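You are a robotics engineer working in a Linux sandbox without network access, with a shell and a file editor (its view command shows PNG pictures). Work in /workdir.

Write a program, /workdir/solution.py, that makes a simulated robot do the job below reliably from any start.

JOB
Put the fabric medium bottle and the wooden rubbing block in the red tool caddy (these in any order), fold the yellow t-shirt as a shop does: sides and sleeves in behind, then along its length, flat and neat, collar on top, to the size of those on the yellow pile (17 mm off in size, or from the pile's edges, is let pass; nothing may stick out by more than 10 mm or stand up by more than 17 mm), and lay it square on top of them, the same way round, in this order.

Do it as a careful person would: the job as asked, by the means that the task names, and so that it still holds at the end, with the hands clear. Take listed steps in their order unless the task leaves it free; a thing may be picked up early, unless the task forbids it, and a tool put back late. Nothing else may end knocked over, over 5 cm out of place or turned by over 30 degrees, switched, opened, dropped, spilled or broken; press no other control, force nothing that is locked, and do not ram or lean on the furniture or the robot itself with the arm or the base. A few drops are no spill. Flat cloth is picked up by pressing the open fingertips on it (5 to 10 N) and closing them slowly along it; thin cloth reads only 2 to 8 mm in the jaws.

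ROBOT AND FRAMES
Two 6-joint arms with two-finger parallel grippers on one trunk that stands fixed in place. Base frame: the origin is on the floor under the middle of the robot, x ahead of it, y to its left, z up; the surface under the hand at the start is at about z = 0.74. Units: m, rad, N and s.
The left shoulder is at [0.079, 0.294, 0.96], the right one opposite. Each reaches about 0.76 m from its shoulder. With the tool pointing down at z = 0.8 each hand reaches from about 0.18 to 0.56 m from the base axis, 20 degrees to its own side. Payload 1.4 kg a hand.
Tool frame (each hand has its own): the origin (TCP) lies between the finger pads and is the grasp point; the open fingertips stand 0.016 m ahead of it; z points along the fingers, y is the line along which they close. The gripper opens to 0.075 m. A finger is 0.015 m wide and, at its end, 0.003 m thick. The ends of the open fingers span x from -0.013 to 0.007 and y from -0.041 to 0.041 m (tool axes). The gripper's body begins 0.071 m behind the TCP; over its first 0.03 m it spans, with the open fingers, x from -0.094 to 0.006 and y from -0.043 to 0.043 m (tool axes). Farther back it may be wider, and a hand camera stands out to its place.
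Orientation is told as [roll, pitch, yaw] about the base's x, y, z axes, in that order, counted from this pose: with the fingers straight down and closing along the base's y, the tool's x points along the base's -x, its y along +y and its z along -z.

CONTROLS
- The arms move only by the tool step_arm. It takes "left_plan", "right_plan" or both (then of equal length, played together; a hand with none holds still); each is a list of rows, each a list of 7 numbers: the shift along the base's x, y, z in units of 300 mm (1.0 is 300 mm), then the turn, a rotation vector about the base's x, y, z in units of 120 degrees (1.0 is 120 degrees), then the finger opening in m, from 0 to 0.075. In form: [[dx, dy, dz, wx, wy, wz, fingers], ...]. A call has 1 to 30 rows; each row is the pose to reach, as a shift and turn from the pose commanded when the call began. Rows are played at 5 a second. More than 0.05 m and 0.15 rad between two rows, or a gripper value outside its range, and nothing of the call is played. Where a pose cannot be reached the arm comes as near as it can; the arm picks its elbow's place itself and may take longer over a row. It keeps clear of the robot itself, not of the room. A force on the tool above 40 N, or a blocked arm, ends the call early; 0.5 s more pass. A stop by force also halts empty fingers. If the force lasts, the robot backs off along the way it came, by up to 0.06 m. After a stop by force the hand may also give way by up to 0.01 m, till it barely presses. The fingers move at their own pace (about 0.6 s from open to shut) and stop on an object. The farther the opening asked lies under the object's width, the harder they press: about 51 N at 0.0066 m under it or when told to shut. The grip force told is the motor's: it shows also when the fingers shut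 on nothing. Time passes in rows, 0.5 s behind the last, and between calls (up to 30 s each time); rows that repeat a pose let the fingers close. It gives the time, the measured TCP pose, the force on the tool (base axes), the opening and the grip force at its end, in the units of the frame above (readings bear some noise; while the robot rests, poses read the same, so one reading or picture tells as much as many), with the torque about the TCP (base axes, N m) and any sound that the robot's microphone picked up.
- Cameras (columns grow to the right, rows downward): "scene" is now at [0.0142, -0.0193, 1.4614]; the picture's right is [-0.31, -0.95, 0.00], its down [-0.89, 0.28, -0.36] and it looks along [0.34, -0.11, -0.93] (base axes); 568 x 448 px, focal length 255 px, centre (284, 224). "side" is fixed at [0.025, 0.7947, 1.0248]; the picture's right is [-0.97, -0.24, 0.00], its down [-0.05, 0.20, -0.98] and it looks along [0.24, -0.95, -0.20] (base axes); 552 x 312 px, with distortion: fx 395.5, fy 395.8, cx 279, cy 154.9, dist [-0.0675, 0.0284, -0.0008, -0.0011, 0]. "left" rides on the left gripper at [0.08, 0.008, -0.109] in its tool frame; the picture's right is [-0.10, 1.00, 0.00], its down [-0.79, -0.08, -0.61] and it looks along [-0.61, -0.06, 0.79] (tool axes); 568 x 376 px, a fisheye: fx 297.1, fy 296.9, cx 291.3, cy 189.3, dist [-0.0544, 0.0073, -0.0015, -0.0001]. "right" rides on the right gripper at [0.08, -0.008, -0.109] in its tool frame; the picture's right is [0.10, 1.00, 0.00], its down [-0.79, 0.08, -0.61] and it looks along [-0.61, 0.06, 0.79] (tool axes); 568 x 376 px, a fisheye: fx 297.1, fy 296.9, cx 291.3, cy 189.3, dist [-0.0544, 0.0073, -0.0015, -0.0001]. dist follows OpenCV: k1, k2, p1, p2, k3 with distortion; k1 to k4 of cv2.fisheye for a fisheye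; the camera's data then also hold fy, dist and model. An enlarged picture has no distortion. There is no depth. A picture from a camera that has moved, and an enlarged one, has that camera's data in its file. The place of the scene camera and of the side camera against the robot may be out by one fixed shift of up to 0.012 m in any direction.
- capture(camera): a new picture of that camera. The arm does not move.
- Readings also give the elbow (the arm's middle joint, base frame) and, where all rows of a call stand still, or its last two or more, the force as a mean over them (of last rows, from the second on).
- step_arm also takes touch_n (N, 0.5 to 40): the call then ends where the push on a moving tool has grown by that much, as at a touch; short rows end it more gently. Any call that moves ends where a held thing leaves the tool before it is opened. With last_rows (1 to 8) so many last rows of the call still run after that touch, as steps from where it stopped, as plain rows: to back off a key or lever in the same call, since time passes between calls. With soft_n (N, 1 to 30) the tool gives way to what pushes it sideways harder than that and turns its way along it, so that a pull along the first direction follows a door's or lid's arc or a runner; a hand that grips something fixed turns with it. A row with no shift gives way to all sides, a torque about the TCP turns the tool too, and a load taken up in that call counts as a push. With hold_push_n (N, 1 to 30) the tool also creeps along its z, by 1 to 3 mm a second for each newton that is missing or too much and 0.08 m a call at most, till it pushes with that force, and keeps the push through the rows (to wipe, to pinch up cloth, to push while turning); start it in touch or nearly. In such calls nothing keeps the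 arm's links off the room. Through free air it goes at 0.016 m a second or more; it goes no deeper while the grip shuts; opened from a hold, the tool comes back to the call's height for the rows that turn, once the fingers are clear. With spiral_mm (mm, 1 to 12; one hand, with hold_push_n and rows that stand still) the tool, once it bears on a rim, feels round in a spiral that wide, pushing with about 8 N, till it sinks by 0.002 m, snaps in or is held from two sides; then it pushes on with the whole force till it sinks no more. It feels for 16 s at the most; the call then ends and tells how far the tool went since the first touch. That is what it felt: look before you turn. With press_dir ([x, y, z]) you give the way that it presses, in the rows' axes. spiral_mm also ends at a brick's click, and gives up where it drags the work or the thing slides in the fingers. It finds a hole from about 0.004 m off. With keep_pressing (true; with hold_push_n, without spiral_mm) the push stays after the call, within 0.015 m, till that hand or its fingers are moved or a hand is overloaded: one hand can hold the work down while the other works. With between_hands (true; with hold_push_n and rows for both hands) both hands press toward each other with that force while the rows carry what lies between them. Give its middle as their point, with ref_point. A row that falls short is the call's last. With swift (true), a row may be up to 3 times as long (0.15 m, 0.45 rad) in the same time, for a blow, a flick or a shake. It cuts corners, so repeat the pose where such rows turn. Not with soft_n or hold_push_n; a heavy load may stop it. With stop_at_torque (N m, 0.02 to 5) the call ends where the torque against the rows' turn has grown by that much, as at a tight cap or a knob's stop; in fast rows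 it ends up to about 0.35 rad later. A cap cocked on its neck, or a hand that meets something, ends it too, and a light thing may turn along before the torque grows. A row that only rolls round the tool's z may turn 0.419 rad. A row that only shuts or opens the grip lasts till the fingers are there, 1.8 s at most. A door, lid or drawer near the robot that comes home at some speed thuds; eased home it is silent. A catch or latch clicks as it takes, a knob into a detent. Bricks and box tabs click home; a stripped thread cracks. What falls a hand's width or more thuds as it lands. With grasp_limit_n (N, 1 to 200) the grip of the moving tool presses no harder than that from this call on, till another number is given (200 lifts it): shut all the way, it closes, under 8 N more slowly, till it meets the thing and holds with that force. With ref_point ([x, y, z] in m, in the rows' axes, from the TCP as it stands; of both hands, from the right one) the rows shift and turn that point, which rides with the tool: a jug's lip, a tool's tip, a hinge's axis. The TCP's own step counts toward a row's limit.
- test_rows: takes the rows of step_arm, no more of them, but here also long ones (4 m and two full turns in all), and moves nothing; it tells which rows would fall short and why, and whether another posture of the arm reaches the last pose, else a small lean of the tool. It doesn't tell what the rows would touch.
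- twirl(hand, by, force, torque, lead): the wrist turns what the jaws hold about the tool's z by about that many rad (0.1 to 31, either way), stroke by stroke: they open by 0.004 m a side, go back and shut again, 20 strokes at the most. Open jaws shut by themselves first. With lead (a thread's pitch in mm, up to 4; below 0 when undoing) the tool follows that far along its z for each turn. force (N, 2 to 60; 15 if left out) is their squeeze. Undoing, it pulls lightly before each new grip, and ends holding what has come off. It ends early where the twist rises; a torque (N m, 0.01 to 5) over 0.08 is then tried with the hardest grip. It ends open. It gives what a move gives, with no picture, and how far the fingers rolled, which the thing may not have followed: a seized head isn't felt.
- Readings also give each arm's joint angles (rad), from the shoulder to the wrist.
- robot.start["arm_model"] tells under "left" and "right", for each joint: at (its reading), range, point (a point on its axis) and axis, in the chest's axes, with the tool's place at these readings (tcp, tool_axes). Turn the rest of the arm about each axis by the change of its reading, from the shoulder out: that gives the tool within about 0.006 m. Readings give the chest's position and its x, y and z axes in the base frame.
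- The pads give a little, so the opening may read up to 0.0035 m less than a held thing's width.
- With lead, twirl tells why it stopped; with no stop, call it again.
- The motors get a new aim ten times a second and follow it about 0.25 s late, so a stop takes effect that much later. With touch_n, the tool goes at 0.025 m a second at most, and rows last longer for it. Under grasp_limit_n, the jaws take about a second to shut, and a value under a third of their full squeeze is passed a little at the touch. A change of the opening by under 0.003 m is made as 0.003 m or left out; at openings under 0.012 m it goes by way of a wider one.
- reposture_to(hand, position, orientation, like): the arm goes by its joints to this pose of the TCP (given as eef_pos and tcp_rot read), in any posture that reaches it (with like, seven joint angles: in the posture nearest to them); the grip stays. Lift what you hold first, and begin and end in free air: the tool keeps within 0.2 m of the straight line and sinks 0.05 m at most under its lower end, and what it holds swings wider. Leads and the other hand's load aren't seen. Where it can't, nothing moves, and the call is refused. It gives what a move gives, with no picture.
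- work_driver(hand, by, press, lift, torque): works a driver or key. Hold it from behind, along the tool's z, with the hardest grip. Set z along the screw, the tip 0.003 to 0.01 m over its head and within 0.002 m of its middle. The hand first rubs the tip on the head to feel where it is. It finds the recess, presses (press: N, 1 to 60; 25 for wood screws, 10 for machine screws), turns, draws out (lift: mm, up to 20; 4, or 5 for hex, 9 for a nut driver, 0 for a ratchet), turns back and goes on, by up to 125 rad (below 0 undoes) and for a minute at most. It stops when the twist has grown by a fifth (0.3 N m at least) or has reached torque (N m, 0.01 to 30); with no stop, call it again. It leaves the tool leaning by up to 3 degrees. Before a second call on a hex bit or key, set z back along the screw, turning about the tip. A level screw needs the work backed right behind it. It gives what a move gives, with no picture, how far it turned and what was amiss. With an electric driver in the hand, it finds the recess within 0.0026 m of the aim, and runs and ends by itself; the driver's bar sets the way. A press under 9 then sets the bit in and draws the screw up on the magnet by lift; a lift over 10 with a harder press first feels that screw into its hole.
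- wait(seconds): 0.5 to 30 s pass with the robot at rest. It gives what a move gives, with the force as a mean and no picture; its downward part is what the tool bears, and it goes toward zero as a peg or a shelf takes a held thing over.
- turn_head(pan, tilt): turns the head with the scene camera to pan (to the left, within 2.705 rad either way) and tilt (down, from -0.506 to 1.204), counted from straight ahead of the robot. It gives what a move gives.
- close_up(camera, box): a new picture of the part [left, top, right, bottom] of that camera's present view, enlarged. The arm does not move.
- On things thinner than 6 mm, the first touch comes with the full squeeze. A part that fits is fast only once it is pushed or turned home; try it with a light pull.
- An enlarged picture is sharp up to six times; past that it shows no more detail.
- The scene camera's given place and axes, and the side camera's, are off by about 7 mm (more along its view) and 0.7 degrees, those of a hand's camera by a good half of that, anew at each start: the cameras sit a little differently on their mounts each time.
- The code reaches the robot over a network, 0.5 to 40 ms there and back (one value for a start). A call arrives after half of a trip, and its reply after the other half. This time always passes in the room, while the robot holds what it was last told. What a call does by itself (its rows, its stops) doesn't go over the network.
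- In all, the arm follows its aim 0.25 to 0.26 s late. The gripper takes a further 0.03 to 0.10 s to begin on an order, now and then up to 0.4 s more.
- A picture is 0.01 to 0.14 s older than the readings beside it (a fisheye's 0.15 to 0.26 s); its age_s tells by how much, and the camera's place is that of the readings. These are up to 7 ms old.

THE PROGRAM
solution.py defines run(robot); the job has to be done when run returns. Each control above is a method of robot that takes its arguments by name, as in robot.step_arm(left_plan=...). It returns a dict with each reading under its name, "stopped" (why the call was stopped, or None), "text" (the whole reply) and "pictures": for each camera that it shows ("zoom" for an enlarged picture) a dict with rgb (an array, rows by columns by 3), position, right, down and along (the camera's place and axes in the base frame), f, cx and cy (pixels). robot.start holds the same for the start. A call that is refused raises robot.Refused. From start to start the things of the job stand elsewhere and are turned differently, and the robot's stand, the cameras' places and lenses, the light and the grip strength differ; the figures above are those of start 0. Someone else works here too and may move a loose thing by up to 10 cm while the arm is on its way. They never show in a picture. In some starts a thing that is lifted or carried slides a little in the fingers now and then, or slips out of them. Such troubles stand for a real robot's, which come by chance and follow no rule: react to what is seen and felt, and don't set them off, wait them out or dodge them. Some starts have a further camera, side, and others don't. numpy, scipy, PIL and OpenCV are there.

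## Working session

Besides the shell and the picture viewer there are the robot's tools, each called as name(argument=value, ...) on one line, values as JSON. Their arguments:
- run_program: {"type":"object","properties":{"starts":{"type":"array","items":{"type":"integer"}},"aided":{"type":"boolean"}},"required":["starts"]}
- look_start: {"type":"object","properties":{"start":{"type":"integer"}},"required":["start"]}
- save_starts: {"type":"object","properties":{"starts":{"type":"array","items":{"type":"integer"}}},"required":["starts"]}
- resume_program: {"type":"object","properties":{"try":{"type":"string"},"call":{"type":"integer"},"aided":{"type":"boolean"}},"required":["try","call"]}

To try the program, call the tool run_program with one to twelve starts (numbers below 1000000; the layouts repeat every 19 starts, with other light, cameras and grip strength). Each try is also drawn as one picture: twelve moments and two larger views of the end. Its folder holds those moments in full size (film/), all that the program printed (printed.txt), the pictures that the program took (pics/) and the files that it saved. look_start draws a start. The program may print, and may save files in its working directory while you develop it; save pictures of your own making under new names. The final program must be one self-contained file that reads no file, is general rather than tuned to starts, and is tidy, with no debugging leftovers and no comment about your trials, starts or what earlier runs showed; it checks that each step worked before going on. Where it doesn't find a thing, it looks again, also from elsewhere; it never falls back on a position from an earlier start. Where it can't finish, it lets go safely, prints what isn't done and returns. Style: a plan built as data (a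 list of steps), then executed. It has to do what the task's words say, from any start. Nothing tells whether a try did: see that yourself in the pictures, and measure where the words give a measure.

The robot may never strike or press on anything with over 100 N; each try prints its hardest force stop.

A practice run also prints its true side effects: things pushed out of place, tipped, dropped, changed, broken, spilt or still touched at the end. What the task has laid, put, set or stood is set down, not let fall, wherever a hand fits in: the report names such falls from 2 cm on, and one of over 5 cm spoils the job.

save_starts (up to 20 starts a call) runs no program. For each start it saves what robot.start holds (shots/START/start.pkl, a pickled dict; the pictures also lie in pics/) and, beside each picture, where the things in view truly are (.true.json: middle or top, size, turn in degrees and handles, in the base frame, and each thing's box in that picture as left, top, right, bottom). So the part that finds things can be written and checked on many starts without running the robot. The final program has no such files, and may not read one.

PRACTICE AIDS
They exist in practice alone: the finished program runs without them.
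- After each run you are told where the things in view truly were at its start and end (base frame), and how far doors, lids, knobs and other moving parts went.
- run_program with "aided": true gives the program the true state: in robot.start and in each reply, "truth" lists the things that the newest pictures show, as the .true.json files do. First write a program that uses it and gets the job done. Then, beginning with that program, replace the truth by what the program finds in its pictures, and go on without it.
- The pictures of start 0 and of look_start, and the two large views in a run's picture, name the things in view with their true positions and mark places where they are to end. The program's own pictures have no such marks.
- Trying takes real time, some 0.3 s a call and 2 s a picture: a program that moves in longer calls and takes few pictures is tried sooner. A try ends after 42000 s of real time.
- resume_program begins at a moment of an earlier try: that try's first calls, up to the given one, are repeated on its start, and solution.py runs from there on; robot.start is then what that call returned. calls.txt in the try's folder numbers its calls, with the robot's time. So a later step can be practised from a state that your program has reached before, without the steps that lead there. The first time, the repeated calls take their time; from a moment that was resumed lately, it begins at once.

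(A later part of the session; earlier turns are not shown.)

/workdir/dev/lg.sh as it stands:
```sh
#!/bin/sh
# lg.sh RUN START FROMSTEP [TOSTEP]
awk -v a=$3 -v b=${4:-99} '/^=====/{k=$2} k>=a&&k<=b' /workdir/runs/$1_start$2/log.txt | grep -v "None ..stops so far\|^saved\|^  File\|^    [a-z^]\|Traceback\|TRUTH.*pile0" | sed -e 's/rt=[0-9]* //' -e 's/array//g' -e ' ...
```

```bash
cd /workdir && sed -n 288,335p src/f_fold.py; cat src/g_run.py; cat src/a_head.py
```

```text
    """Lifts the middle of the shirt and lays the collar half over the hem half, whose end is left curled under."""
    width, outline = measure_strip(job)
    print("width", width, job.shirt, job.marks)  # DEV
    held = pinch_across(job, -FOLD_FROM_COLLAR, outline, FOUR_PLIES, skew=0.0015, slant=FOLD_SLANT)
    print("held", held)  # DEV
    fold = job.shirt.shifted((-FOLD_FROM_COLLAR, 0))
    nearest = max(NEAREST_FOLD, job.table_edge + 0.02) - fold.origin[0]
    farthest = np.clip(nearest + FOLD_TRAVEL, *FOLD_ADVANCE)
    way = [(0.0, 0.03)] + [(farthest + u, height) for u, height in RISING] + [(nearest + u, height) for u, height in TUCKING]
    carry_cloth(job, {hand: [held_pose(hand, fold.at((u, held[hand][1] + 0.002 * side)), CLOTH_Z + height) for u, height in way]
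                      for hand, side in SIDES.items()}, 0.03)
    job.hook("top")  # DEV
    job.shirt = job.shirt.shifted((nearest - RIDGE, 0))
    let_go(job, HANDS, -fold.axes[0])
    job.hook("folded")  # DEV


# ---------------------------------------------------------------- sliding

PILE_SPOTS, PILE_PRESS = [(0, 0), (-0.03, 0.015), (-0.05, 0.03)], 12
PACKET_SPOT, PACKET_PRESS = np.array([0.074, 0.05]), 5
WORKING_ANGLE, WORKING_GAP, WORKING_RANGE = 2.0, 0.02, (-0.15, -0.098)
# How far from its place a thing that has been slid may lie: along it, across it and in degrees.
PILE_SLACK, PACKET_SLACK = np.array([(0.014, 0.014, 6), (0.015, 0.03, 11)])


def misplacement(frame, goal, slack=PILE_SLACK):
    """How many times the slack a frame lies from its goal."""
    return np.max(np.abs([*goal.local(frame.origin), frame.angle - goal.angle]) / slack)


def press_along(job, rows, force):
    """From just over the first row ({hand: pose}), presses on what lies there and slides it through the others."""
    arms = job.arms
    if arms.touch_down(rows[0], force):
        offsets = {hand: arms.measured(hand).tip - start.tip for hand, start in rows[0].items()}
        twists = {hand: arms.aim[hand].lean - start.lean for hand, start in rows[0].items()}
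        for row in rows[1:] + rows[-1:] * 2:
            misses = {hand: LEVEL @ (end.tip + offsets[hand] - arms.measured(hand).tip) for hand, end in row.items()}
            if max(map(np.linalg.norm, misses.values())) > 0.004:
                arms.play([{hand: Pose(arms.aim[hand].tip + misses[hand], end.lean + twists[hand], end.opening)
                            for hand, end in row.items()}], pace=0.02, hold_push_n=force, **DOWNWARD)
    eased = {hand: replace(arms.aim[hand], tip=raised(arms.measured(hand).tip, arms.aim[hand].tip[2])) for hand in rows[0]}
    arms.play([eased, {hand: pose.shifted(0.04 * UP) for hand, pose in eased.items()}], pace=0.015)


def slide(job, rows, force):
    """Sets the fingertips on what lies at the first row, slides it through the others and takes the hands away."""

# ---------------------------------------------------------------- the plan

def let_go_safely(job):
    """Lowers whatever the hands hold until it is borne, opens them and takes them clear."""
    arms = job.arms
    shut = [hand for hand in HANDS if arms.aim[hand].opening == 0]
    if shut:
        arms.lower(shut, CLOTH_Z + 0.015, 8)
        arms.grip(shut, 0.06)
    arms.park()


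PLAN = [
    ("look over the table", survey),
    ("put the bottle in the caddy", put_in_caddy, BOTTLE),
    ("put the block in the caddy", put_in_caddy, BLOCK),
    ("take the shirt by the hem", take_hem),
    ("take the shirt by the shoulder", take_shoulder),
    ("fold the sides and sleeves in behind", fold_sides),
    ("fold the shirt along its length", fold_length),
    ("slide the shirt outward", push_shirt_out),
    ("draw the pile within reach of both hands", fetch_pile),
    ("lay the shirt on the pile", lay_on_pile),
    ("slide the pile back to its place", return_pile),
]
TIDYING_UP = [("let go safely", let_go_safely), PLAN[-1]]


def carry_out(job, steps):
    """Does steps in order until one fails. Returns the names of those that are not done."""
    for number, (name, action, *arguments) in enumerate(steps):
        try:
            action(job, *arguments)
        except Exception as trouble:
            print(f"Could not {name}: {trouble}.")
            return [step[0] for step in steps[number:]]
    return []


def run(robot):
    job = Job(robot)
    undone = carry_out(job, PLAN)
    if undone and not carry_out(job, TIDYING_UP):
        undone = undone[:-1]
    print(f"Not done: {'; '.join(undone)}." if undone else "Done.")
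"""Put the bottle and the block in the caddy, fold the t-shirt and lay it on the pile.

The shirt lies face up, so each fold is made by pinching its line at both ends, lifting it until
the part to be hidden hangs free, and laying the line down over that part. The last fold needs
both hands over the pile, so the pile is drawn in for it and slid back to its place afterwards.

Points are in the base frame, in metres; angles are in degrees.
"""
import copy
import itertools
from dataclasses import dataclass, replace

import cv2
import numpy as np
from scipy import ndimage
from scipy.spatial import cKDTree
from scipy.spatial.transform import Rotation

HANDS = ("left", "right")
SIDES = {"left": 1, "right": -1}
UP = np.array([0.0, 0.0, 1.0])
LEVEL = np.diag([1.0, 1.0, 0.0])
CORNERS = np.array([(0.5, 0.5), (0.5, -0.5), (-0.5, -0.5), (-0.5, 0.5)])

TABLE_Z = 0.74
CLOTH_Z = 0.743
PILE_Z = 0.78
TABLE_AREA = (0.15, 0.90, -0.85, 0.45)


class Trouble(Exception):
    """A step did not work and cannot be put right."""


# ---------------------------------------------------------------- geometry

def unit(angle):
    return np.array([np.cos(np.radians(angle)), np.sin(np.radians(angle))])


def heading(vector):
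    return float(np.degrees(np.arctan2(vector[1], vector[0])))


def raised(points, z):
    """Plane points at height z."""
    points = np.asarray(points, float)[..., :2]
    return np.concatenate([points, np.full(points.shape[:-1] + (1,), z)], -1)


def box_round(points, margin):
    """(least x, greatest x, least y, greatest y) round some points."""
    points = np.atleast_2d(points)[:, :2]
    low, high = points.min(0) - margin, points.max(0) + margin
    return low[0], high[0], low[1], high[1]


def grid_over(box, cell):
    return np.stack(np.meshgrid(np.arange(box[0], box[1], cell), np.arange(box[2], box[3], cell), indexing="ij"), -1)


def normed(vectors):
    return vectors / (np.linalg.norm(vectors, axis=-1, keepdims=True) + 1e-12)


def trace(corners, z, step=0.002):
    """An outline along some corners, with the cloth on its left: rows of x, y, z and the way into the cloth."""
    corners = np.asarray(corners)
    points = np.vstack([np.linspace(a, b, 1 + int(np.linalg.norm(b - a) / step), endpoint=False)
                        for a, b in zip(corners, corners[1:])])
    return np.hstack([raised(points, z), normed(np.gradient(points, axis=0))[:, ::-1] * [-1, 1]])


@dataclass(frozen=True)
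class Frame:
    """A place on the table with a direction: u runs along it, v to the left of it."""
    origin: np.ndarray
    angle: float

    @property
    def axes(self):
        return np.array([unit(self.angle), unit(self.angle + 90)])

    def at(self, uv):
        return self.origin + np.asarray(uv, float) @ self.axes

    def local(self, points):
        return (np.asarray(points, float)[..., :2] - self.origin) @ self.axes.T

    def shifted(self, uv):
        return Frame(self.at(uv), self.angle)

    def towards(self, other, part):
        return Frame(self.origin + part * (other.origin - self.origin), self.angle + part * (other.angle - self.angle))

    def outside(self, size, points):
        """How far some points lie outside a rectangle round the origin; below zero if they are inside it."""
        beyond = abs(self.local(points)) - np.divide(size, 2)
        return np.linalg.norm(np.maximum(beyond, 0), axis=-1) + np.minimum(beyond.max(-1), 0)

    def place(self, outline):
        """An outline given in this frame, in the base frame."""
        return np.column_stack([self.at(outline[:, :2]), outline[:, 2], outline[:, 3:] @ self.axes])


def rectangle(points):
    """The least rectangle round some points: its frame (u along the longer side), length and width."""
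    centre, size, angle = cv2.minAreaRect((points * 1000).astype(np.float32))
    if size[0] < size[1]:
        size, angle = size[::-1], angle + 90
    return Frame(np.array(centre) / 1000, (angle + 90) % 180 - 90), size[0] / 1000, size[1] / 1000
```

```bash
cd /workdir && W=170 dev/lg.sh 040 78 3 | head -120; ls runs/040_start78 runs/040_start78/pics | head -80
```

```text
===== 3 take the shirt by the hem
#73 look<locate_shirt close_up
 > register (([ 0. , 0.4, 0. , -0. , 0. , -0. ]), 1412)
#74 look<locate_shirt close_up
 > register (([-0.1, -0.3, -0. , -0. , 0. , 0. ]), 1412)
#76 t=83.9 move<approach n=16 L p=[ 0.4266 -0.1612 0.8123] e=[ 0 -2 2] lean=[-7 34 0] F=[-7.5, 11.2, -0.1] w=0.0445 g=0.0
#77 sight<home_in capture
 > register (([ 0.3, -0. , 0.3, -0.5, -0.2, 0.9]), 302)
#79 t=85.0 move<approach n=2 L p=[ 0.4278 -0.1533 0.7887] e=[1 4 3] lean=[-7 32 1] F=[-4.7, 6.8, 1.5] w=0.0445 g=0.1
#80 t=86.0 press_on<pinch n=2 L p=[ 0.4307 -0.1557 0.7628] e=[4 1 7] lean=[-6 33 -2] F=[1.1, -4.4, 5.4] w=0.0445 g=0.1
misses {'left': ([0.0052, 0.0004, 0. ])}
#81 t=87.1 touch_down<press_on n=3 L p=[ 0.4319 -0.1587 0.7483] e=[ 5 -2 6] lean=[-6 33 -3] F=[-0.9, 0.6, 8.0] w=0.0445 g=0.0
#82 t=88.9 grip<pinch n=1 L p=[ 0.4352 -0.1677 0.7487] e=[ 8 -11 6] lean=[-6 34 -5] F=[-5.3, 4.1, 7.3] w=0.0034 g=51.6
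#84 t=90.5 move<carry_cloth n=4 L p=[ 0.3875 -0.0957 0.7485] e=[ 1 3 -8] lean=[-6 32 -9] F=[3.5, -4.5, -2.2] w=0.0034 g=50.7
#86 t=91.7 move<let_go n=3 L p=[ 0.3902 -0.0856 0.7808] e=[ 4 -3 -6] lean=[ -6 33 -11] F=[4.1, -5.9, -3.0] w=0.0244 g=0.0
#88 t=95.5 move<park n=16 L p=[0.3806 0.4244 1.1166] e=[ 1 4 -3] lean=[17 61 0] F=[-2.2, -1.9, -4.0] w=0.0454 g=0.0
#89 t=96.3 park<let_go reposture_to {'hand': 'left', 'position': [0.35956208810201196, 0.4208408220755632, 1.1275257903293932], 'orientation': [-2.7755575615628914e-17, -
#90 look<locate_shirt close_up
 > register (([-4.1, 9.7, 0. , -0. , -0. , 0.8]), 708)
#92 t=100.7 move<approach n=16 L p=[ 0.2804 -0.1506 0.8111] e=[3 0 1] lean=[-2 1 -3] F=[-3.8, 5.9, 1.2] w=0.0454 g=0.0
#93 sight<home_in capture
 > register (([10.6, -2.5, 1.2, -0.6, -1.1, 1.1]), 882)
#95 t=101.9 move<approach n=2 L p=[ 0.2748 -0.1498 0.7894] e=[1 1 3] lean=[-2 0 0] F=[-0.8, 0.7, 1.4] w=0.0454 g=0.2
#96 t=102.8 press_on<pinch n=2 L p=[ 0.2733 -0.1474 0.7597] e=[-1 4 3] lean=[-2 0 0] F=[0.3, 0.4, 1.4] w=0.0454 g=0.1
#97 t=104.0 touch_down<press_on n=3 L p=[ 0.275 -0.1501 0.7532] e=[1 1 6] lean=[-2 0 -1] F=[-2.7, 0.1, 2.5] w=0.0454 g=0.0
#98 t=105.1 touch_down<press_on n=3 L p=[ 0.2748 -0.1497 0.747 ] e=[1 1 6] lean=[-2 0 -1] F=[-1.1, -0.8, 4.8] w=0.0454 g=0.0
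misses {'left': ([-0.0027, 0.0013, 0. ])}
#99 t=106.3 touch_down<press_on n=3 L p=[ 0.2745 -0.1495 0.743 ] e=[0 1 6] lean=[-2 0 -1] F=[1.9, -2.2, 8.3] w=0.0454 g=0.0
#100 t=108.2 grip<pinch n=1 L p=[ 0.2729 -0.1478 0.743 ] e=[-1 3 6] lean=[-2 0 -1] F=[-0.6, 2.2, 8.2] w=0.0 g=39.2
#101 t=109.2 pinch<pinch_and_draw n=2 L p=[ 0.2745 -0.1566 0.7735] e=[ 0 -6 -3] lean=[-1 0 -2] F=[0.5, -0.3, -2.5] w=0.0498 g=0.0
#103 t=110.2 move<approach n=2 L p=[ 0.2776 -0.1517 0.7901] e=[ 3 -1 3] lean=[-2 1 0] F=[-0.1, 0.5, 1.5] w=0.0498 g=0.0
#104 t=111.1 press_on<pinch n=2 L p=[ 0.274 -0.1468 0.7598] e=[0 4 3] lean=[-2 0 0] F=[-0.4, 0.5, 2.2] w=0.0498 g=0.1
#105 t=112.3 touch_down<press_on n=3 L p=[ 0.2752 -0.1494 0.7529] e=[1 2 6] lean=[-2 0 0] F=[-0.2, 0.3, 2.4] w=0.0498 g=0.1
#106 t=113.4 touch_down<press_on n=3 L p=[ 0.2753 -0.1493 0.7453] e=[1 2 6] lean=[-2 0 0] F=[-3.1, 7.3, 2.0] w=0.0498 g=0.1
#107 t=114.6 touch_down<press_on n=3 L p=[ 0.2746 -0.1497 0.7432] e=[1 1 6] lean=[-1 0 0] F=[-0.3, 0.4, 7.8] w=0.0496 g=0.0
misses {'left': ([-0.0035, 0.0011, 0. ])}
#108 t=115.7 touch_down<press_on n=3 L p=[ 0.2737 -0.1498 0.743 ] e=[0 1 6] lean=[-1 0 0] F=[1.9, -2.6, 9.3] w=0.0496 g=0.0
#109 t=121.3 grip<pinch n=1 L p=[ 0.2732 -0.1503 0.7432] e=[-1 1 6] lean=[-2 0 0] F=[0.8, 1.7, 8.2] w=0.0017 g=0.6
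#110 t=122.8 pinch<pinch_and_draw n=2 L p=[ 0.2726 -0.1526 0.7744] e=[-1 -2 -3] lean=[-1 0 -1] F=[4.4, -7.4, -2.2] w=0.0548 g=0.0
#112 t=123.8 move<approach n=2 L p=[ 0.2768 -0.1517 0.7896] e=[ 3 -1 3] lean=[-2 1 0] F=[0.1, 1.4, 2.1] w=0.0548 g=0.1
#113 t=124.7 press_on<pinch n=2 L p=[ 0.2739 -0.1468 0.7596] e=[0 4 3] lean=[-2 0 0] F=[-1.4, -0.2, 2.6] w=0.0548 g=0.1
#114 t=125.9 touch_down<press_on n=3 L p=[ 0.2755 -0.1498 0.7524] e=[1 1 6] lean=[-2 0 0] F=[-4.0, 7.5, 1.5] w=0.0548 g=0.1
#115 t=127.0 touch_down<press_on n=3 L p=[ 0.2753 -0.15 0.745 ] e=[1 1 6] lean=[-2 0 0] F=[-1.7, 4.3, 3.2] w=0.0548 g=0.1
#116 t=128.2 touch_down<press_on n=3 L p=[ 0.2746 -0.1503 0.7432] e=[1 1 6] lean=[-1 0 0] F=[-0.8, 3.7, 9.2] w=0.0546 g=0.0
misses {'left': ([-0.0027, 0.0005, 0. ])}
#117 t=129.3 touch_down<press_on n=3 L p=[ 0.2745 -0.1504 0.743 ] e=[0 1 6] lean=[-1 0 0] F=[0.2, 1.2, 8.6] w=0.0546 g=0.1
#118 t=131.3 grip<pinch n=1 L p=[ 0.2735 -0.1498 0.7434] e=[-1 1 6] lean=[-2 0 0] F=[-1.0, 4.3, 6.6] w=0.0 g=39.7
#119 t=132.2 pinch<pinch_and_draw n=2 L p=[ 0.2752 -0.1558 0.7736] e=[ 1 -5 -4] lean=[-1 0 -1] F=[1.5, -0.8, -3.0] w=0.0603 g=0.1
#121 t=133.2 move<approach n=2 L p=[ 0.2773 -0.1518 0.7907] e=[ 3 -1 4] lean=[-2 1 0] F=[-0.1, 1.0, 2.7] w=0.0603 g=0.0
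#122 t=134.2 press_on<pinch n=2 L p=[ 0.2748 -0.149 0.7612] e=[1 2 4] lean=[-2 0 1] F=[-1.0, 0.3, 3.5] w=0.0603 g=0.1
#123 t=135.4 touch_down<press_on n=3 L p=[ 0.2752 -0.1496 0.7522] e=[1 1 6] lean=[-2 0 0] F=[1.4, -2.7, 1.5] w=0.0603 g=0.1
#124 t=136.5 touch_down<press_on n=3 L p=[ 0.2763 -0.1509 0.7466] e=[2 0 6] lean=[-1 0 0] F=[-1.0, 0.5, 2.4] w=0.0603 g=0.2
#125 t=137.7 touch_down<press_on n=3 L p=[ 0.275 -0.1508 0.7434] e=[1 0 6] lean=[-1 0 0] F=[0.0, 1.3, 8.7] w=0.0603 g=0.0
misses {'left': ([-0.0024, -0.0001, 0. ])}
#126 t=138.8 touch_down<press_on n=3 L p=[ 0.2749 -0.151 0.743 ] e=[1 0 6] lean=[-1 0 0] F=[-0.6, 0.3, 8.0] w=0.0603 g=0.0
#127 t=144.4 grip<pinch n=1 L p=[ 0.2741 -0.1508 0.7429] e=[0 0 6] lean=[-2 0 0] F=[2.2, -3.3, 7.0] w=0.0004 g=1.2
#128 t=145.3 pinch<pinch_and_draw n=2 L p=[ 0.2753 -0.1568 0.7723] e=[ 1 -6 -5] lean=[-1 0 -1] F=[0.5, -1.0, -3.7] w=0.0653 g=0.0
 ~~~~~~^^^^^^^^^^^
 ~~~~~~~~~~~~~~^^^^^^^^^^^^^^^^^^^^^^^^^^^^^^^^^^^
 ~~~~~^^^^^^^^^^^^^^^^^^^^^^^^^^^^^^^^^^^^^^^^^^^^^^^^^^^^^^^^^^^
main.Trouble: the fingers get no hold on the shirt

#129 t=146.3 grip n=1 L p=[ 0.2736 -0.1528 0.7733] e=[ 0 -2 -4] lean=[-1 -1 -1] F=[0.4, 1.1, -3.6] w=0.0304 g=0.2
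#129 t=146.3 grip n=1 R p=[ 0.4198 -0.4179 1.2789] e=[ 0 2 -1] lean=[-14 80 0] F=[-0.2, -0.6, -0.2] w=0.03 g=0.1
#131 t=150.7 move<park n=18 L p=[0.3756 0.4221 1.1141] e=[-4 2 -6] lean=[17 59 0] F=[-1.7, -1.4, -4.3] w=0.0454 g=0.1
#131 t=150.7 move<park n=18 R p=[ 0.4183 -0.4183 1.2747] e=[-2 2 -5] lean=[-15 79 0] F=[2.8, -1.8, 5.7] w=0.0449 g=0.1
#132 t=151.5 park reposture_to {'hand': 'left', 'position': [0.3547730583449206, 0.4165300775264353, 1.1264350582019274], 'orientation': [-2.7755575615628914e-17, -1.0471
#133 t=152.2 park reposture_to {'hand': 'right', 'position': [0.39761988192922587, -0.41144544350146006, 1.2919934739454522], 'orientation': [1.942890293094024e-16, -1.39
#134 look close_up
TRUTH yellow t-shirt {'centre': [0.484, -0.225, 0.743], 'corners': [[0.258, -0.377, 0.742], [0.59, -0.476, 0.743], [0.593, 0.013, 0.741], [0.275, -0.047, 0.742]], 'top_z'
TRUTH pile {'centre': [0.425, -0.682, 0.771], 'yaw': -87.0, 'tilt': 0}
runs/040_start78:
calls.txt
film
film.png
log.txt
main_used.py
pics
printed.txt
solution.py
state0.pkl
state1.pkl
state2.pkl

runs/040_start78/pics:
000_left.json
000_left.png
000_right.json
000_right.png
000_scene.json
000_scene.png
000_side.json
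000_side.png
007_scene.json
007_scene.png
008_zoom.json
008_zoom.png
011_left.json
011_left.png
012_right.json
012_right.png
019_scene.json
019_scene.png
020_zoom.json
020_zoom.png
021_zoom.json
021_zoom.png
024_left.json
024_left.png
037_left.json
037_left.png
048_zoom.json
048_zoom.png
049_zoom.json
049_zoom.png
053_left.json
053_left.png
074_left.json
074_left.png
085_zoom.json
085_zoom.png
086_zoom.json
086_zoom.png
087_zoom.json
087_zoom.png
091_left.json
091_left.png
107_zoom.json
107_zoom.png
111_left.json
111_left.png
159_zoom.json
159_zoom.png
```

```bash
cd /workdir && cat src/c_find.py; cat src/b_view.py; python3 dev/sheet.py 2 700 runs/040_start78/pics/107_zoom.png runs/040_start78/pics/111_left.png runs/040_start78/pics/159_zoom.png runs/040_start78/pics/087_zoom.png
```

```text
# ---------------------------------------------------------------- finding things

# The left half of the flat shirt: u from the hem to the collar, v from the middle line.
HALF_SHIRT = np.array([(0, 0), (0, 0.1665), (0.2605, 0.1665), (0.2463, 0.2037), (0.336, 0.26), (0.345, 0.255),
                       (0.398, 0.1645), (0.4263, 0.0943), (0.4364, 0.0683), (0.4496, 0.0544),
                       (0.438, 0.035), (0.434, 0)])
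SHIRT_OUTLINE = trace(np.vstack([HALF_SHIRT * [1, -1], HALF_SHIRT[-2::-1]]), CLOTH_Z)
SHIRT_LENGTH, SHIRT_MIDDLE, PRINT_ON_SHIRT = 0.45, np.array([0.227, 0.0]), np.array([0.276, 0.017])
PRINT_FROM_COLLAR = PRINT_ON_SHIRT - (SHIRT_LENGTH, 0)

# A shirt of the pile, from its middle: its four sides and the oval of its print.
FOLDED_LENGTH, FOLDED_WIDTH = 0.227, 0.184
PRINT_ON_PILE, PRINT_RADII = np.array([-0.057, 0.017]), np.array([0.0355, 0.057])
CIRCLE = unit(np.arange(0, 360, 2)).T
# What the cameras see of the pile against the table: its right side and its collar; and its print.
PILE_RIM = [(-0.09, -0.087), (-0.07, -0.09), (-0.01, -0.094), (0.087, -0.091), (0.0914, -0.085), (0.099, -0.058),
            (0.109, -0.044), (0.102, -0.025), (0.0974, 0.002), (0.102, 0.035), (0.1095, 0.053), (0.103, 0.06)]
PILE_OUTLINE = np.vstack([trace(PILE_RIM, PILE_Z - 0.009), trace(PRINT_ON_PILE + CIRCLE[::-1] * PRINT_RADII, PILE_Z - 0.002, 1)])
# The seam round the front of the neck, from the point between the collar's tips.
NECK_SEAM = 0.061 * unit(np.arange(104, 257, 2)).T - (0.0075, 0)

CADDY_SIZE, CADDY_HEIGHT = np.array([0.19, 0.13]), 0.04


def cloth_patches(view, box, heights, least_area, cell=0.001):
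    cloth = view.colour("cloth") | view.colour("orange")
    if not cloth.any():
        return []
    lit = view.light > np.percentile(view.light[cloth], 75) - 1.0
    return view.patches(ndimage.binary_closing(cloth & lit, iterations=2), box, heights, least_area, cell)


def guess_shirt(view):
    """A rough frame for the flat shirt: the origin in the middle of the hem, u toward the collar."""
    patches = cloth_patches(view, TABLE_AREA, [CLOTH_Z], 0.12, cell=0.003)
    if not patches:
        return None
    edges = cKDTree(chart(view, box_round(patches[0], 0.02), CLOTH_Z)[:, :2])
    frames = [Frame(patches[0].mean(0), angle).shifted(-SHIRT_MIDDLE) for angle in range(-180, 180, 4)]
    return min(frames, key=lambda frame: np.minimum(edges.query(frame.at(SHIRT_OUTLINE[::4, :2]))[0], 0.03).mean())


def fit_outline(view, guess, outline, tilt=1e-4, least=200):
    """The frame in which an outline lies on the cloth, and the error in the camera's height and tilt that it shows."""
    fit = register(view, guess.place(outline), view.position, np.diag([0.03, 0.03, tilt, tilt, tilt, 0.1]) ** 2)
    if fit.matched < least:
        return None
    turn, foot = -np.degrees(fit.motion[5]), view.position[:2]
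    frame = Frame(Frame(foot, turn).at(guess.origin - foot - fit.motion[:2]), guess.angle + turn)
    return frame, fit.motion * [0, 0, 1, 1, 1, 0]


def find_prints(view, box, z):
    """The frames of the blue ovals on the shirts' chests: u toward the collar, the long axis along v."""
    on_cloth = ndimage.binary_fill_holes(view.colour("cloth") | view.colour("orange"))
    for oval in view.patches(ndimage.binary_closing(view.colour("print") & on_cloth, iterations=2), box, [z], 0.004):
        spreads, axes = np.linalg.eigh(np.cov(oval.T))
        if 2 * np.sqrt(spreads[1]) < 1.3 * PRINT_RADII[1]:
            yield Frame(oval.mean(0), (heading(axes[:, 0]) + 90) % 180 - 90)


def find_collar(view, guess, z):
    """The point between the collar's tips, which lie on the table near the origin of a frame."""
    patches = cloth_patches(view, box_round(guess.origin, 0.13), [z], 0.002)
    if not patches:
        raise Trouble("the collar is not in view")
    points = np.vstack(patches)
    for _ in range(2):
        u, v = guess.local(points).T
        tips = [points[np.where((abs(side * v - 0.055) < 0.028) & (u < 0.07), u, -1).argmax()] for side in (1, -1)]
        guess = Frame(np.mean(tips, 0), guess.angle)
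    return guess.origin


def find_neck(view, guess, z, reach=0.05):
    """The same point, found by the seam round the neck, which may be half hidden and lie over other cloth."""
    grid = guess.at(grid_over(box_round([0, 0], reach + 0.08), 0.001))
    light = cv2.GaussianBlur(view.laid(view.light, grid, z), (0, 0), 0.7)
    cloth = ndimage.binary_erosion(view.laid(view.colour("cloth"), grid, z) > 0.5, iterations=4)
    seams = np.minimum(cv2.morphologyEx(light, cv2.MORPH_BLACKHAT, np.ones((5, 5))), 0.1) * cloth
    seams = cv2.GaussianBlur(seams, (0, 0), 1.8) - cv2.GaussianBlur(seams, (0, 0), 5)
    votes = np.mean([np.roll(seams, -shift, (0, 1)) for shift in np.round(NECK_SEAM * 1000).astype(int)], 0)[80:-80, 80:-80]
    print("votes", votes.max())  # DEV
    return grid[80:-80, 80:-80].reshape(-1, 2)[votes.argmax()] if votes.max() > 0.005 else None


def find_caddy(view, box):
    for patch in view.patches(ndimage.binary_closing(view.colour("caddy"), iterations=3), box,
                              [TABLE_Z + 0.008, TABLE_Z + CADDY_HEIGHT - 0.002], 0.008, cell=0.002):
        frame, *size = rectangle(patch)
        if np.abs(size - CADDY_SIZE).max() < 0.028:
            return frame
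    return None


def find_bottle(view, box):
    """The frame of the standing bottle, found by its cap, the brightest pink patch."""
    caps = [patch for patch in view.patches(view.colour("cap"), box, [TABLE_Z + 0.094, TABLE_Z + 0.1], 0.00015)
            if rectangle(patch)[1] < 0.04]
    caps.sort(key=lambda patch: view.sample(view.light, raised(patch, TABLE_Z + 0.1)).mean())
    return Frame(caps[-1].mean(0), 0.0) if caps else None


def find_block(view, box):
    """The frame of the block, u along its length."""
    wood = ndimage.binary_closing(view.colour("wood") & ~view.colour("cloth"), iterations=2)
    for patch in view.patches(wood, box, [TABLE_Z + 0.024, TABLE_Z + 0.034], 0.0015):
        frame, length, width = rectangle(patch)
        if 0.05 < length < 0.09 and 0.028 < width < 0.058:
            return frame
    return None

# ---------------------------------------------------------------- pictures

# Each colour is a test on log(red / green) and log(green / blue), balanced on the green table top.
TABLE_COLOUR = (-0.28, 0.28)
COLOURS = {
    "table": lambda red, yellow: (red < -0.11) & (yellow > 0.08) & (yellow < 0.55),
    "cool": lambda red, yellow: (red < -0.08) & (yellow < 0.55),
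    "cloth": lambda red, yellow: (red > -0.1) & (yellow > 0.54) & (yellow - red > 0.42),
    "orange": lambda red, yellow: (red > 0.3) & (yellow > 0.45),
    "print": lambda red, yellow: (red < 0.12) & (yellow < 0.28),
    "caddy": lambda red, yellow: (red > 0.55) & (yellow > -0.05) & (yellow < 0.55),
    "cap": lambda red, yellow: (red > 0.22) & (yellow < -0.04),
    "wood": lambda red, yellow: (red > 0.04) & (red < 0.55) & (yellow > 0.24) & (yellow < 0.66) & (abs(yellow - red - 0.26) < 0.26),
}


def down_to(rise, rays):
    """How far some rays have gone in the plane when they have risen by so much."""
    return rays[..., :2] * rise / np.minimum(rays[..., 2:], -1e-3)


class View:
    """A picture with its camera."""

    def __init__(self, picture):
        self.position = np.array(picture["position"], float)
        self.axes = np.array([picture[name] for name in ("right", "down", "along")], float)
        self.focal = np.array([picture["f"], picture.get("fy", picture["f"])], float)
        self.centre = np.array([picture["cx"], picture["cy"]], float)
        self.fisheye = picture["dist"] if picture.get("model") == "fisheye" else None
        logs = np.log(cv2.GaussianBlur(np.asarray(picture["rgb"], np.float32), (0, 0), 0.9) + 4)
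        self.light = logs.mean(2)
        self.redness = logs[..., 0] - logs[..., 1]
        self.yellowness = logs[..., 1] - logs[..., 2]
        table = self.colour("table")
        if table.mean() > 0.02:
            self.redness += TABLE_COLOUR[0] - np.median(self.redness[table])
            self.yellowness += TABLE_COLOUR[1] - np.median(self.yellowness[table])
        overexposed = logs[..., 0] > np.log(252)
        self.redness[overexposed] = np.maximum(self.redness[overexposed], 0.1)

    def moved(self, motion, about):
        """The same picture, its camera shifted by motion[:3] and turned about a point by motion[3:]."""
        turn = Rotation.from_rotvec(motion[3:]).as_matrix()
        view = copy.copy(self)
        view.position = about + turn @ (self.position - about) + motion[:3]
        view.axes = self.axes @ turn.T
        return view

    def _lens(self, angle):
        return angle * (1 + sum(k * angle ** (2 * i + 2) for i, k in enumerate(self.fisheye)))

    def project(self, points):
        seen = (np.asarray(points, float) - self.position) @ self.axes.T
        if self.fisheye is None:
            return self.centre + self.focal * seen[..., :2] / np.maximum(seen[..., 2:], 1e-4)
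        radius = np.linalg.norm(seen[..., :2], axis=-1, keepdims=True) + 1e-12
        angle = np.minimum(np.arctan2(radius, seen[..., 2:]), 1.6)
        return self.centre + self.focal * seen[..., :2] / radius * self._lens(angle)

    def rays(self, pixels):
        """The directions in which some pixels look."""
        rays = (pixels - self.centre) / self.focal
        if self.fisheye is None:
            return raised(rays, 1.0) @ self.axes
        radius = np.linalg.norm(rays, axis=-1, keepdims=True) + 1e-12
        angles = np.linspace(0, 1.6, 400)
        angle = np.interp(radius, self._lens(angles), angles)
        return np.concatenate([rays / radius * np.sin(angle), np.cos(angle)], -1) @ self.axes

    def ground(self, pixels, z):
        """Where the rays of some pixels meet the level z."""
        return self.position[:2] + down_to(z - self.position[2], self.rays(pixels))

    def sample(self, image, points):
        """What an image of this view holds at some points in space."""
        columns, rows = self.project(points).astype(int).T
        return image.take(np.ravel_multi_index((rows, columns), image.shape, mode="clip"))

    def colour(self, name):
        """The pixels of one of the COLOURS."""
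        return COLOURS[name](self.redness, self.yellowness) & (self.light > np.log(24))

    def laid(self, image, grid, z):
        """An image of this view, laid out on a grid of plane points at height z."""
        pixels = (self.project(raised(grid, z)) - 0.5).astype(np.float32)
        return cv2.remap(image.astype(np.float32), pixels[..., 0], pixels[..., 1], cv2.INTER_LINEAR)

    def patches(self, mask, box, heights, least_area, cell=0.001):
        """Connected sets of plane points that show on the mask at all the heights, the largest first."""
        grid = grid_over(box, cell)
        hit = np.all([self.laid(mask, grid, z) > 0.5 for z in heights], 0)
        hit = ndimage.binary_opening(ndimage.binary_fill_holes(hit), iterations=2)
        labels, _ = ndimage.label(hit)
        areas = np.bincount(labels.ravel())[1:] * cell ** 2
        return [grid[labels == k + 1] for k in np.argsort(-areas) if areas[k] >= least_area]

    def cloth_edges(self):
        """Where the yellow cloth meets the green table or the blue print: rows of a pixel and the way into the cloth."""
        yellow = ndimage.binary_erosion(self.colour("cloth") & (self.light > np.log(45)), iterations=2)
        if not yellow.any():
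            return np.zeros((0, 4))
        warmth = self.redness + self.yellowness
        level = warmth - np.median(warmth[yellow]) + 0.5
        cool = ndimage.binary_erosion(self.colour("cool"))
        near = ndimage.maximum_filter(yellow, 13) & ndimage.maximum_filter(cool, 33)
        inward = normed(np.stack(np.gradient(cv2.GaussianBlur(level, (0, 0), 1.5))[::-1], -1))
        here, found = level[:-1, :-1], []
        for step, there in (((1, 0), level[:-1, 1:]), ((0, 1), level[1:, :-1])):
            rows, columns = np.nonzero((here * there < 0) & near[:-1, :-1])
            part = here[rows, columns] / (here[rows, columns] - there[rows, columns])
            found.append(np.hstack([np.stack([columns, rows], -1) + 0.5 + np.outer(part, step), inward[rows, columns]]))
        return np.concatenate(found)

    def outline(self, edges, z):
        """Edges of the picture as an outline at height z."""
        points = self.ground(edges[:, :2], z)
        along = self.ground(edges[:, :2] + edges[:, :1:-1] * [-1, 1], z) - points
        return np.hstack([raised(points, z), normed(along)[:, ::-1] * [-1, 1]])

    def fingertip(self, guess, reach=36):
        """The pixel at the top of the dark finger that stands up near a guess."""
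        left, top = (guess - reach).astype(int)
        light = np.exp(self.light[top:top + 3 * reach, left:left + 2 * reach])
        dark = np.percentile(light, 6)
        labels, _ = ndimage.label(light < dark + 0.45 * (np.percentile(light[:reach // 2], 25) - dark))
        rows, columns = np.nonzero(labels == np.bincount(labels[-1], minlength=2)[1:].argmax() + 1)
        return np.array([left + columns[rows < rows.min() + 3].mean(), top + rows.min()]) + 0.5 if len(rows) else guess


def camera_shift(view, fingertips):
    """How far a hand's camera sits from its given place, to judge by its two fingertips; None if they are unclear."""
    expected = view.project(fingertips)
    misses = (np.array([view.fingertip(pixel) for pixel in expected]) - expected).ravel()
    slopes = np.stack([(view.project(fingertips - nudge) - expected).ravel() / 0.001 for nudge in np.eye(3) * 0.001], 1)
    shift = np.linalg.solve(slopes.T @ slopes + np.eye(3) / 0.005 ** 2, slopes.T @ misses)
    return shift if np.abs(misses - slopes @ shift).max() < 2 and np.linalg.norm(shift) < 0.025 else None


@dataclass(frozen=True)
class Fit:
    """A motion of a camera that lays an outline on the edges that it shows; `knowledge` is the inverse of its covariance."""
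    motion: np.ndarray
    knowledge: np.ndarray
    matched: int
    cost: float


def rough_motions(view, edges, outline, about, doubt):
    """Of many likely motions of a camera, the few that bring most edge pixels near an outline."""
    spread = np.sqrt(np.diag(doubt))
    if spread.max() < 0.019:
        return []
    motions = np.random.default_rng(0).uniform(-3, 3, (1500, 6)) * np.where(spread > 0.019, spread, 0)
    turns = Rotation.from_rotvec(motions[:, 3:]).as_matrix()
    places = (about + turns @ (view.position - about) + motions[:, :3])[:, None]
    rises, edges = outline[:, 2].mean() - places[..., 2:], edges[::1 + len(edges) // 150]
    runs = down_to(rises, view.rays(edges[:, :2]) @ turns.transpose(0, 2, 1))
    inward = np.broadcast_to(view.outline(edges, CLOTH_Z)[:, 3:], runs.shape)
    gaps, _ = cKDTree(outline[:, [0, 1, 3, 4]] * [1, 1, 0.01, 0.01]).query(
        np.dstack([places[..., :2] + runs, 0.01 * inward]), distance_upper_bound=0.06)
    angles = gaps / np.hypot(np.linalg.norm(runs, axis=2), rises[..., 0])
    costs = np.minimum(angles / 0.05, 1).mean(1) + 0.004 * np.square(motions / spread).sum(1)
    return motions[costs.argsort()[:4]]


def refined(motion, view, edges, outline, about, doubt, noise):
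    """The best fit near a given motion."""
    prior, onward = np.linalg.inv(doubt), raised(outline[:, :2:-1] * [0.001, -0.001], 0.0)
    for slack in (14, 10, 7, 7, 5, 5, 3.5, 3.5, 2.5, 2.5):
        now = view.moved(motion, about)
        pixels = now.project(outline[:, :3])
        normals = normed(now.project(outline[:, :3] + onward) - pixels)[:, ::-1] * [1, -1]
        gaps, nearest = cKDTree(np.hstack([pixels, 10 * normals])).query(edges * [1, 1, 10, 10])
        points, pixels, normals = outline[nearest, :3], pixels[nearest], normals[nearest]
        misses = ((edges[:, :2] - pixels) * normals).sum(1)
        gaps = np.maximum(abs(misses), gaps - 4)
        slopes = np.stack([((view.moved(motion + nudge, about).project(points) - pixels) * normals).sum(1) / 1e-4
                           for nudge in np.eye(6) * 1e-4], 1)
        weights = (noise * np.hypot(1, 0.0027 * slopes[:, 2]) * (1 + (gaps / slack) ** 2)) ** -2
        knowledge = slopes.T @ (slopes * weights[:, None])
        motion = motion + np.linalg.solve(knowledge + prior, slopes.T @ (weights * misses) - prior @ motion)
    return Fit(motion, knowledge, 2 * int((gaps < 2.5).sum()), np.minimum(gaps / 5, 1).sum() + 2 * motion @ prior @ motion)


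def register(view, outline, about, doubt, noise=3.0):
    """The best fit of an outline. doubt is the covariance of the camera's motion, noise that of an edge, in pixels."""
    edges = view.cloth_edges()[::2]
    if len(edges) < 20:
        return Fit(np.zeros(6), np.zeros((6, 6)), 0, np.inf)
    return min((refined(start, view, edges, outline, about, doubt, noise)
                for start in (np.zeros(6), *rough_motions(view, edges, outline, about, doubt))), key=lambda fit: fit.cost)


def chart(view, box, z):
    """The cloth edges that a view shows inside a box, as an outline at height z."""
    outline = view.outline(view.cloth_edges(), z)
    outline = outline[(outline[:, :2] > box[::2]).all(1) & (outline[:, :2] < box[1::2]).all(1)]
    return outline[np.unique(np.round(outline[:, :2] / 0.0015), axis=0, return_index=True)[1]]
```

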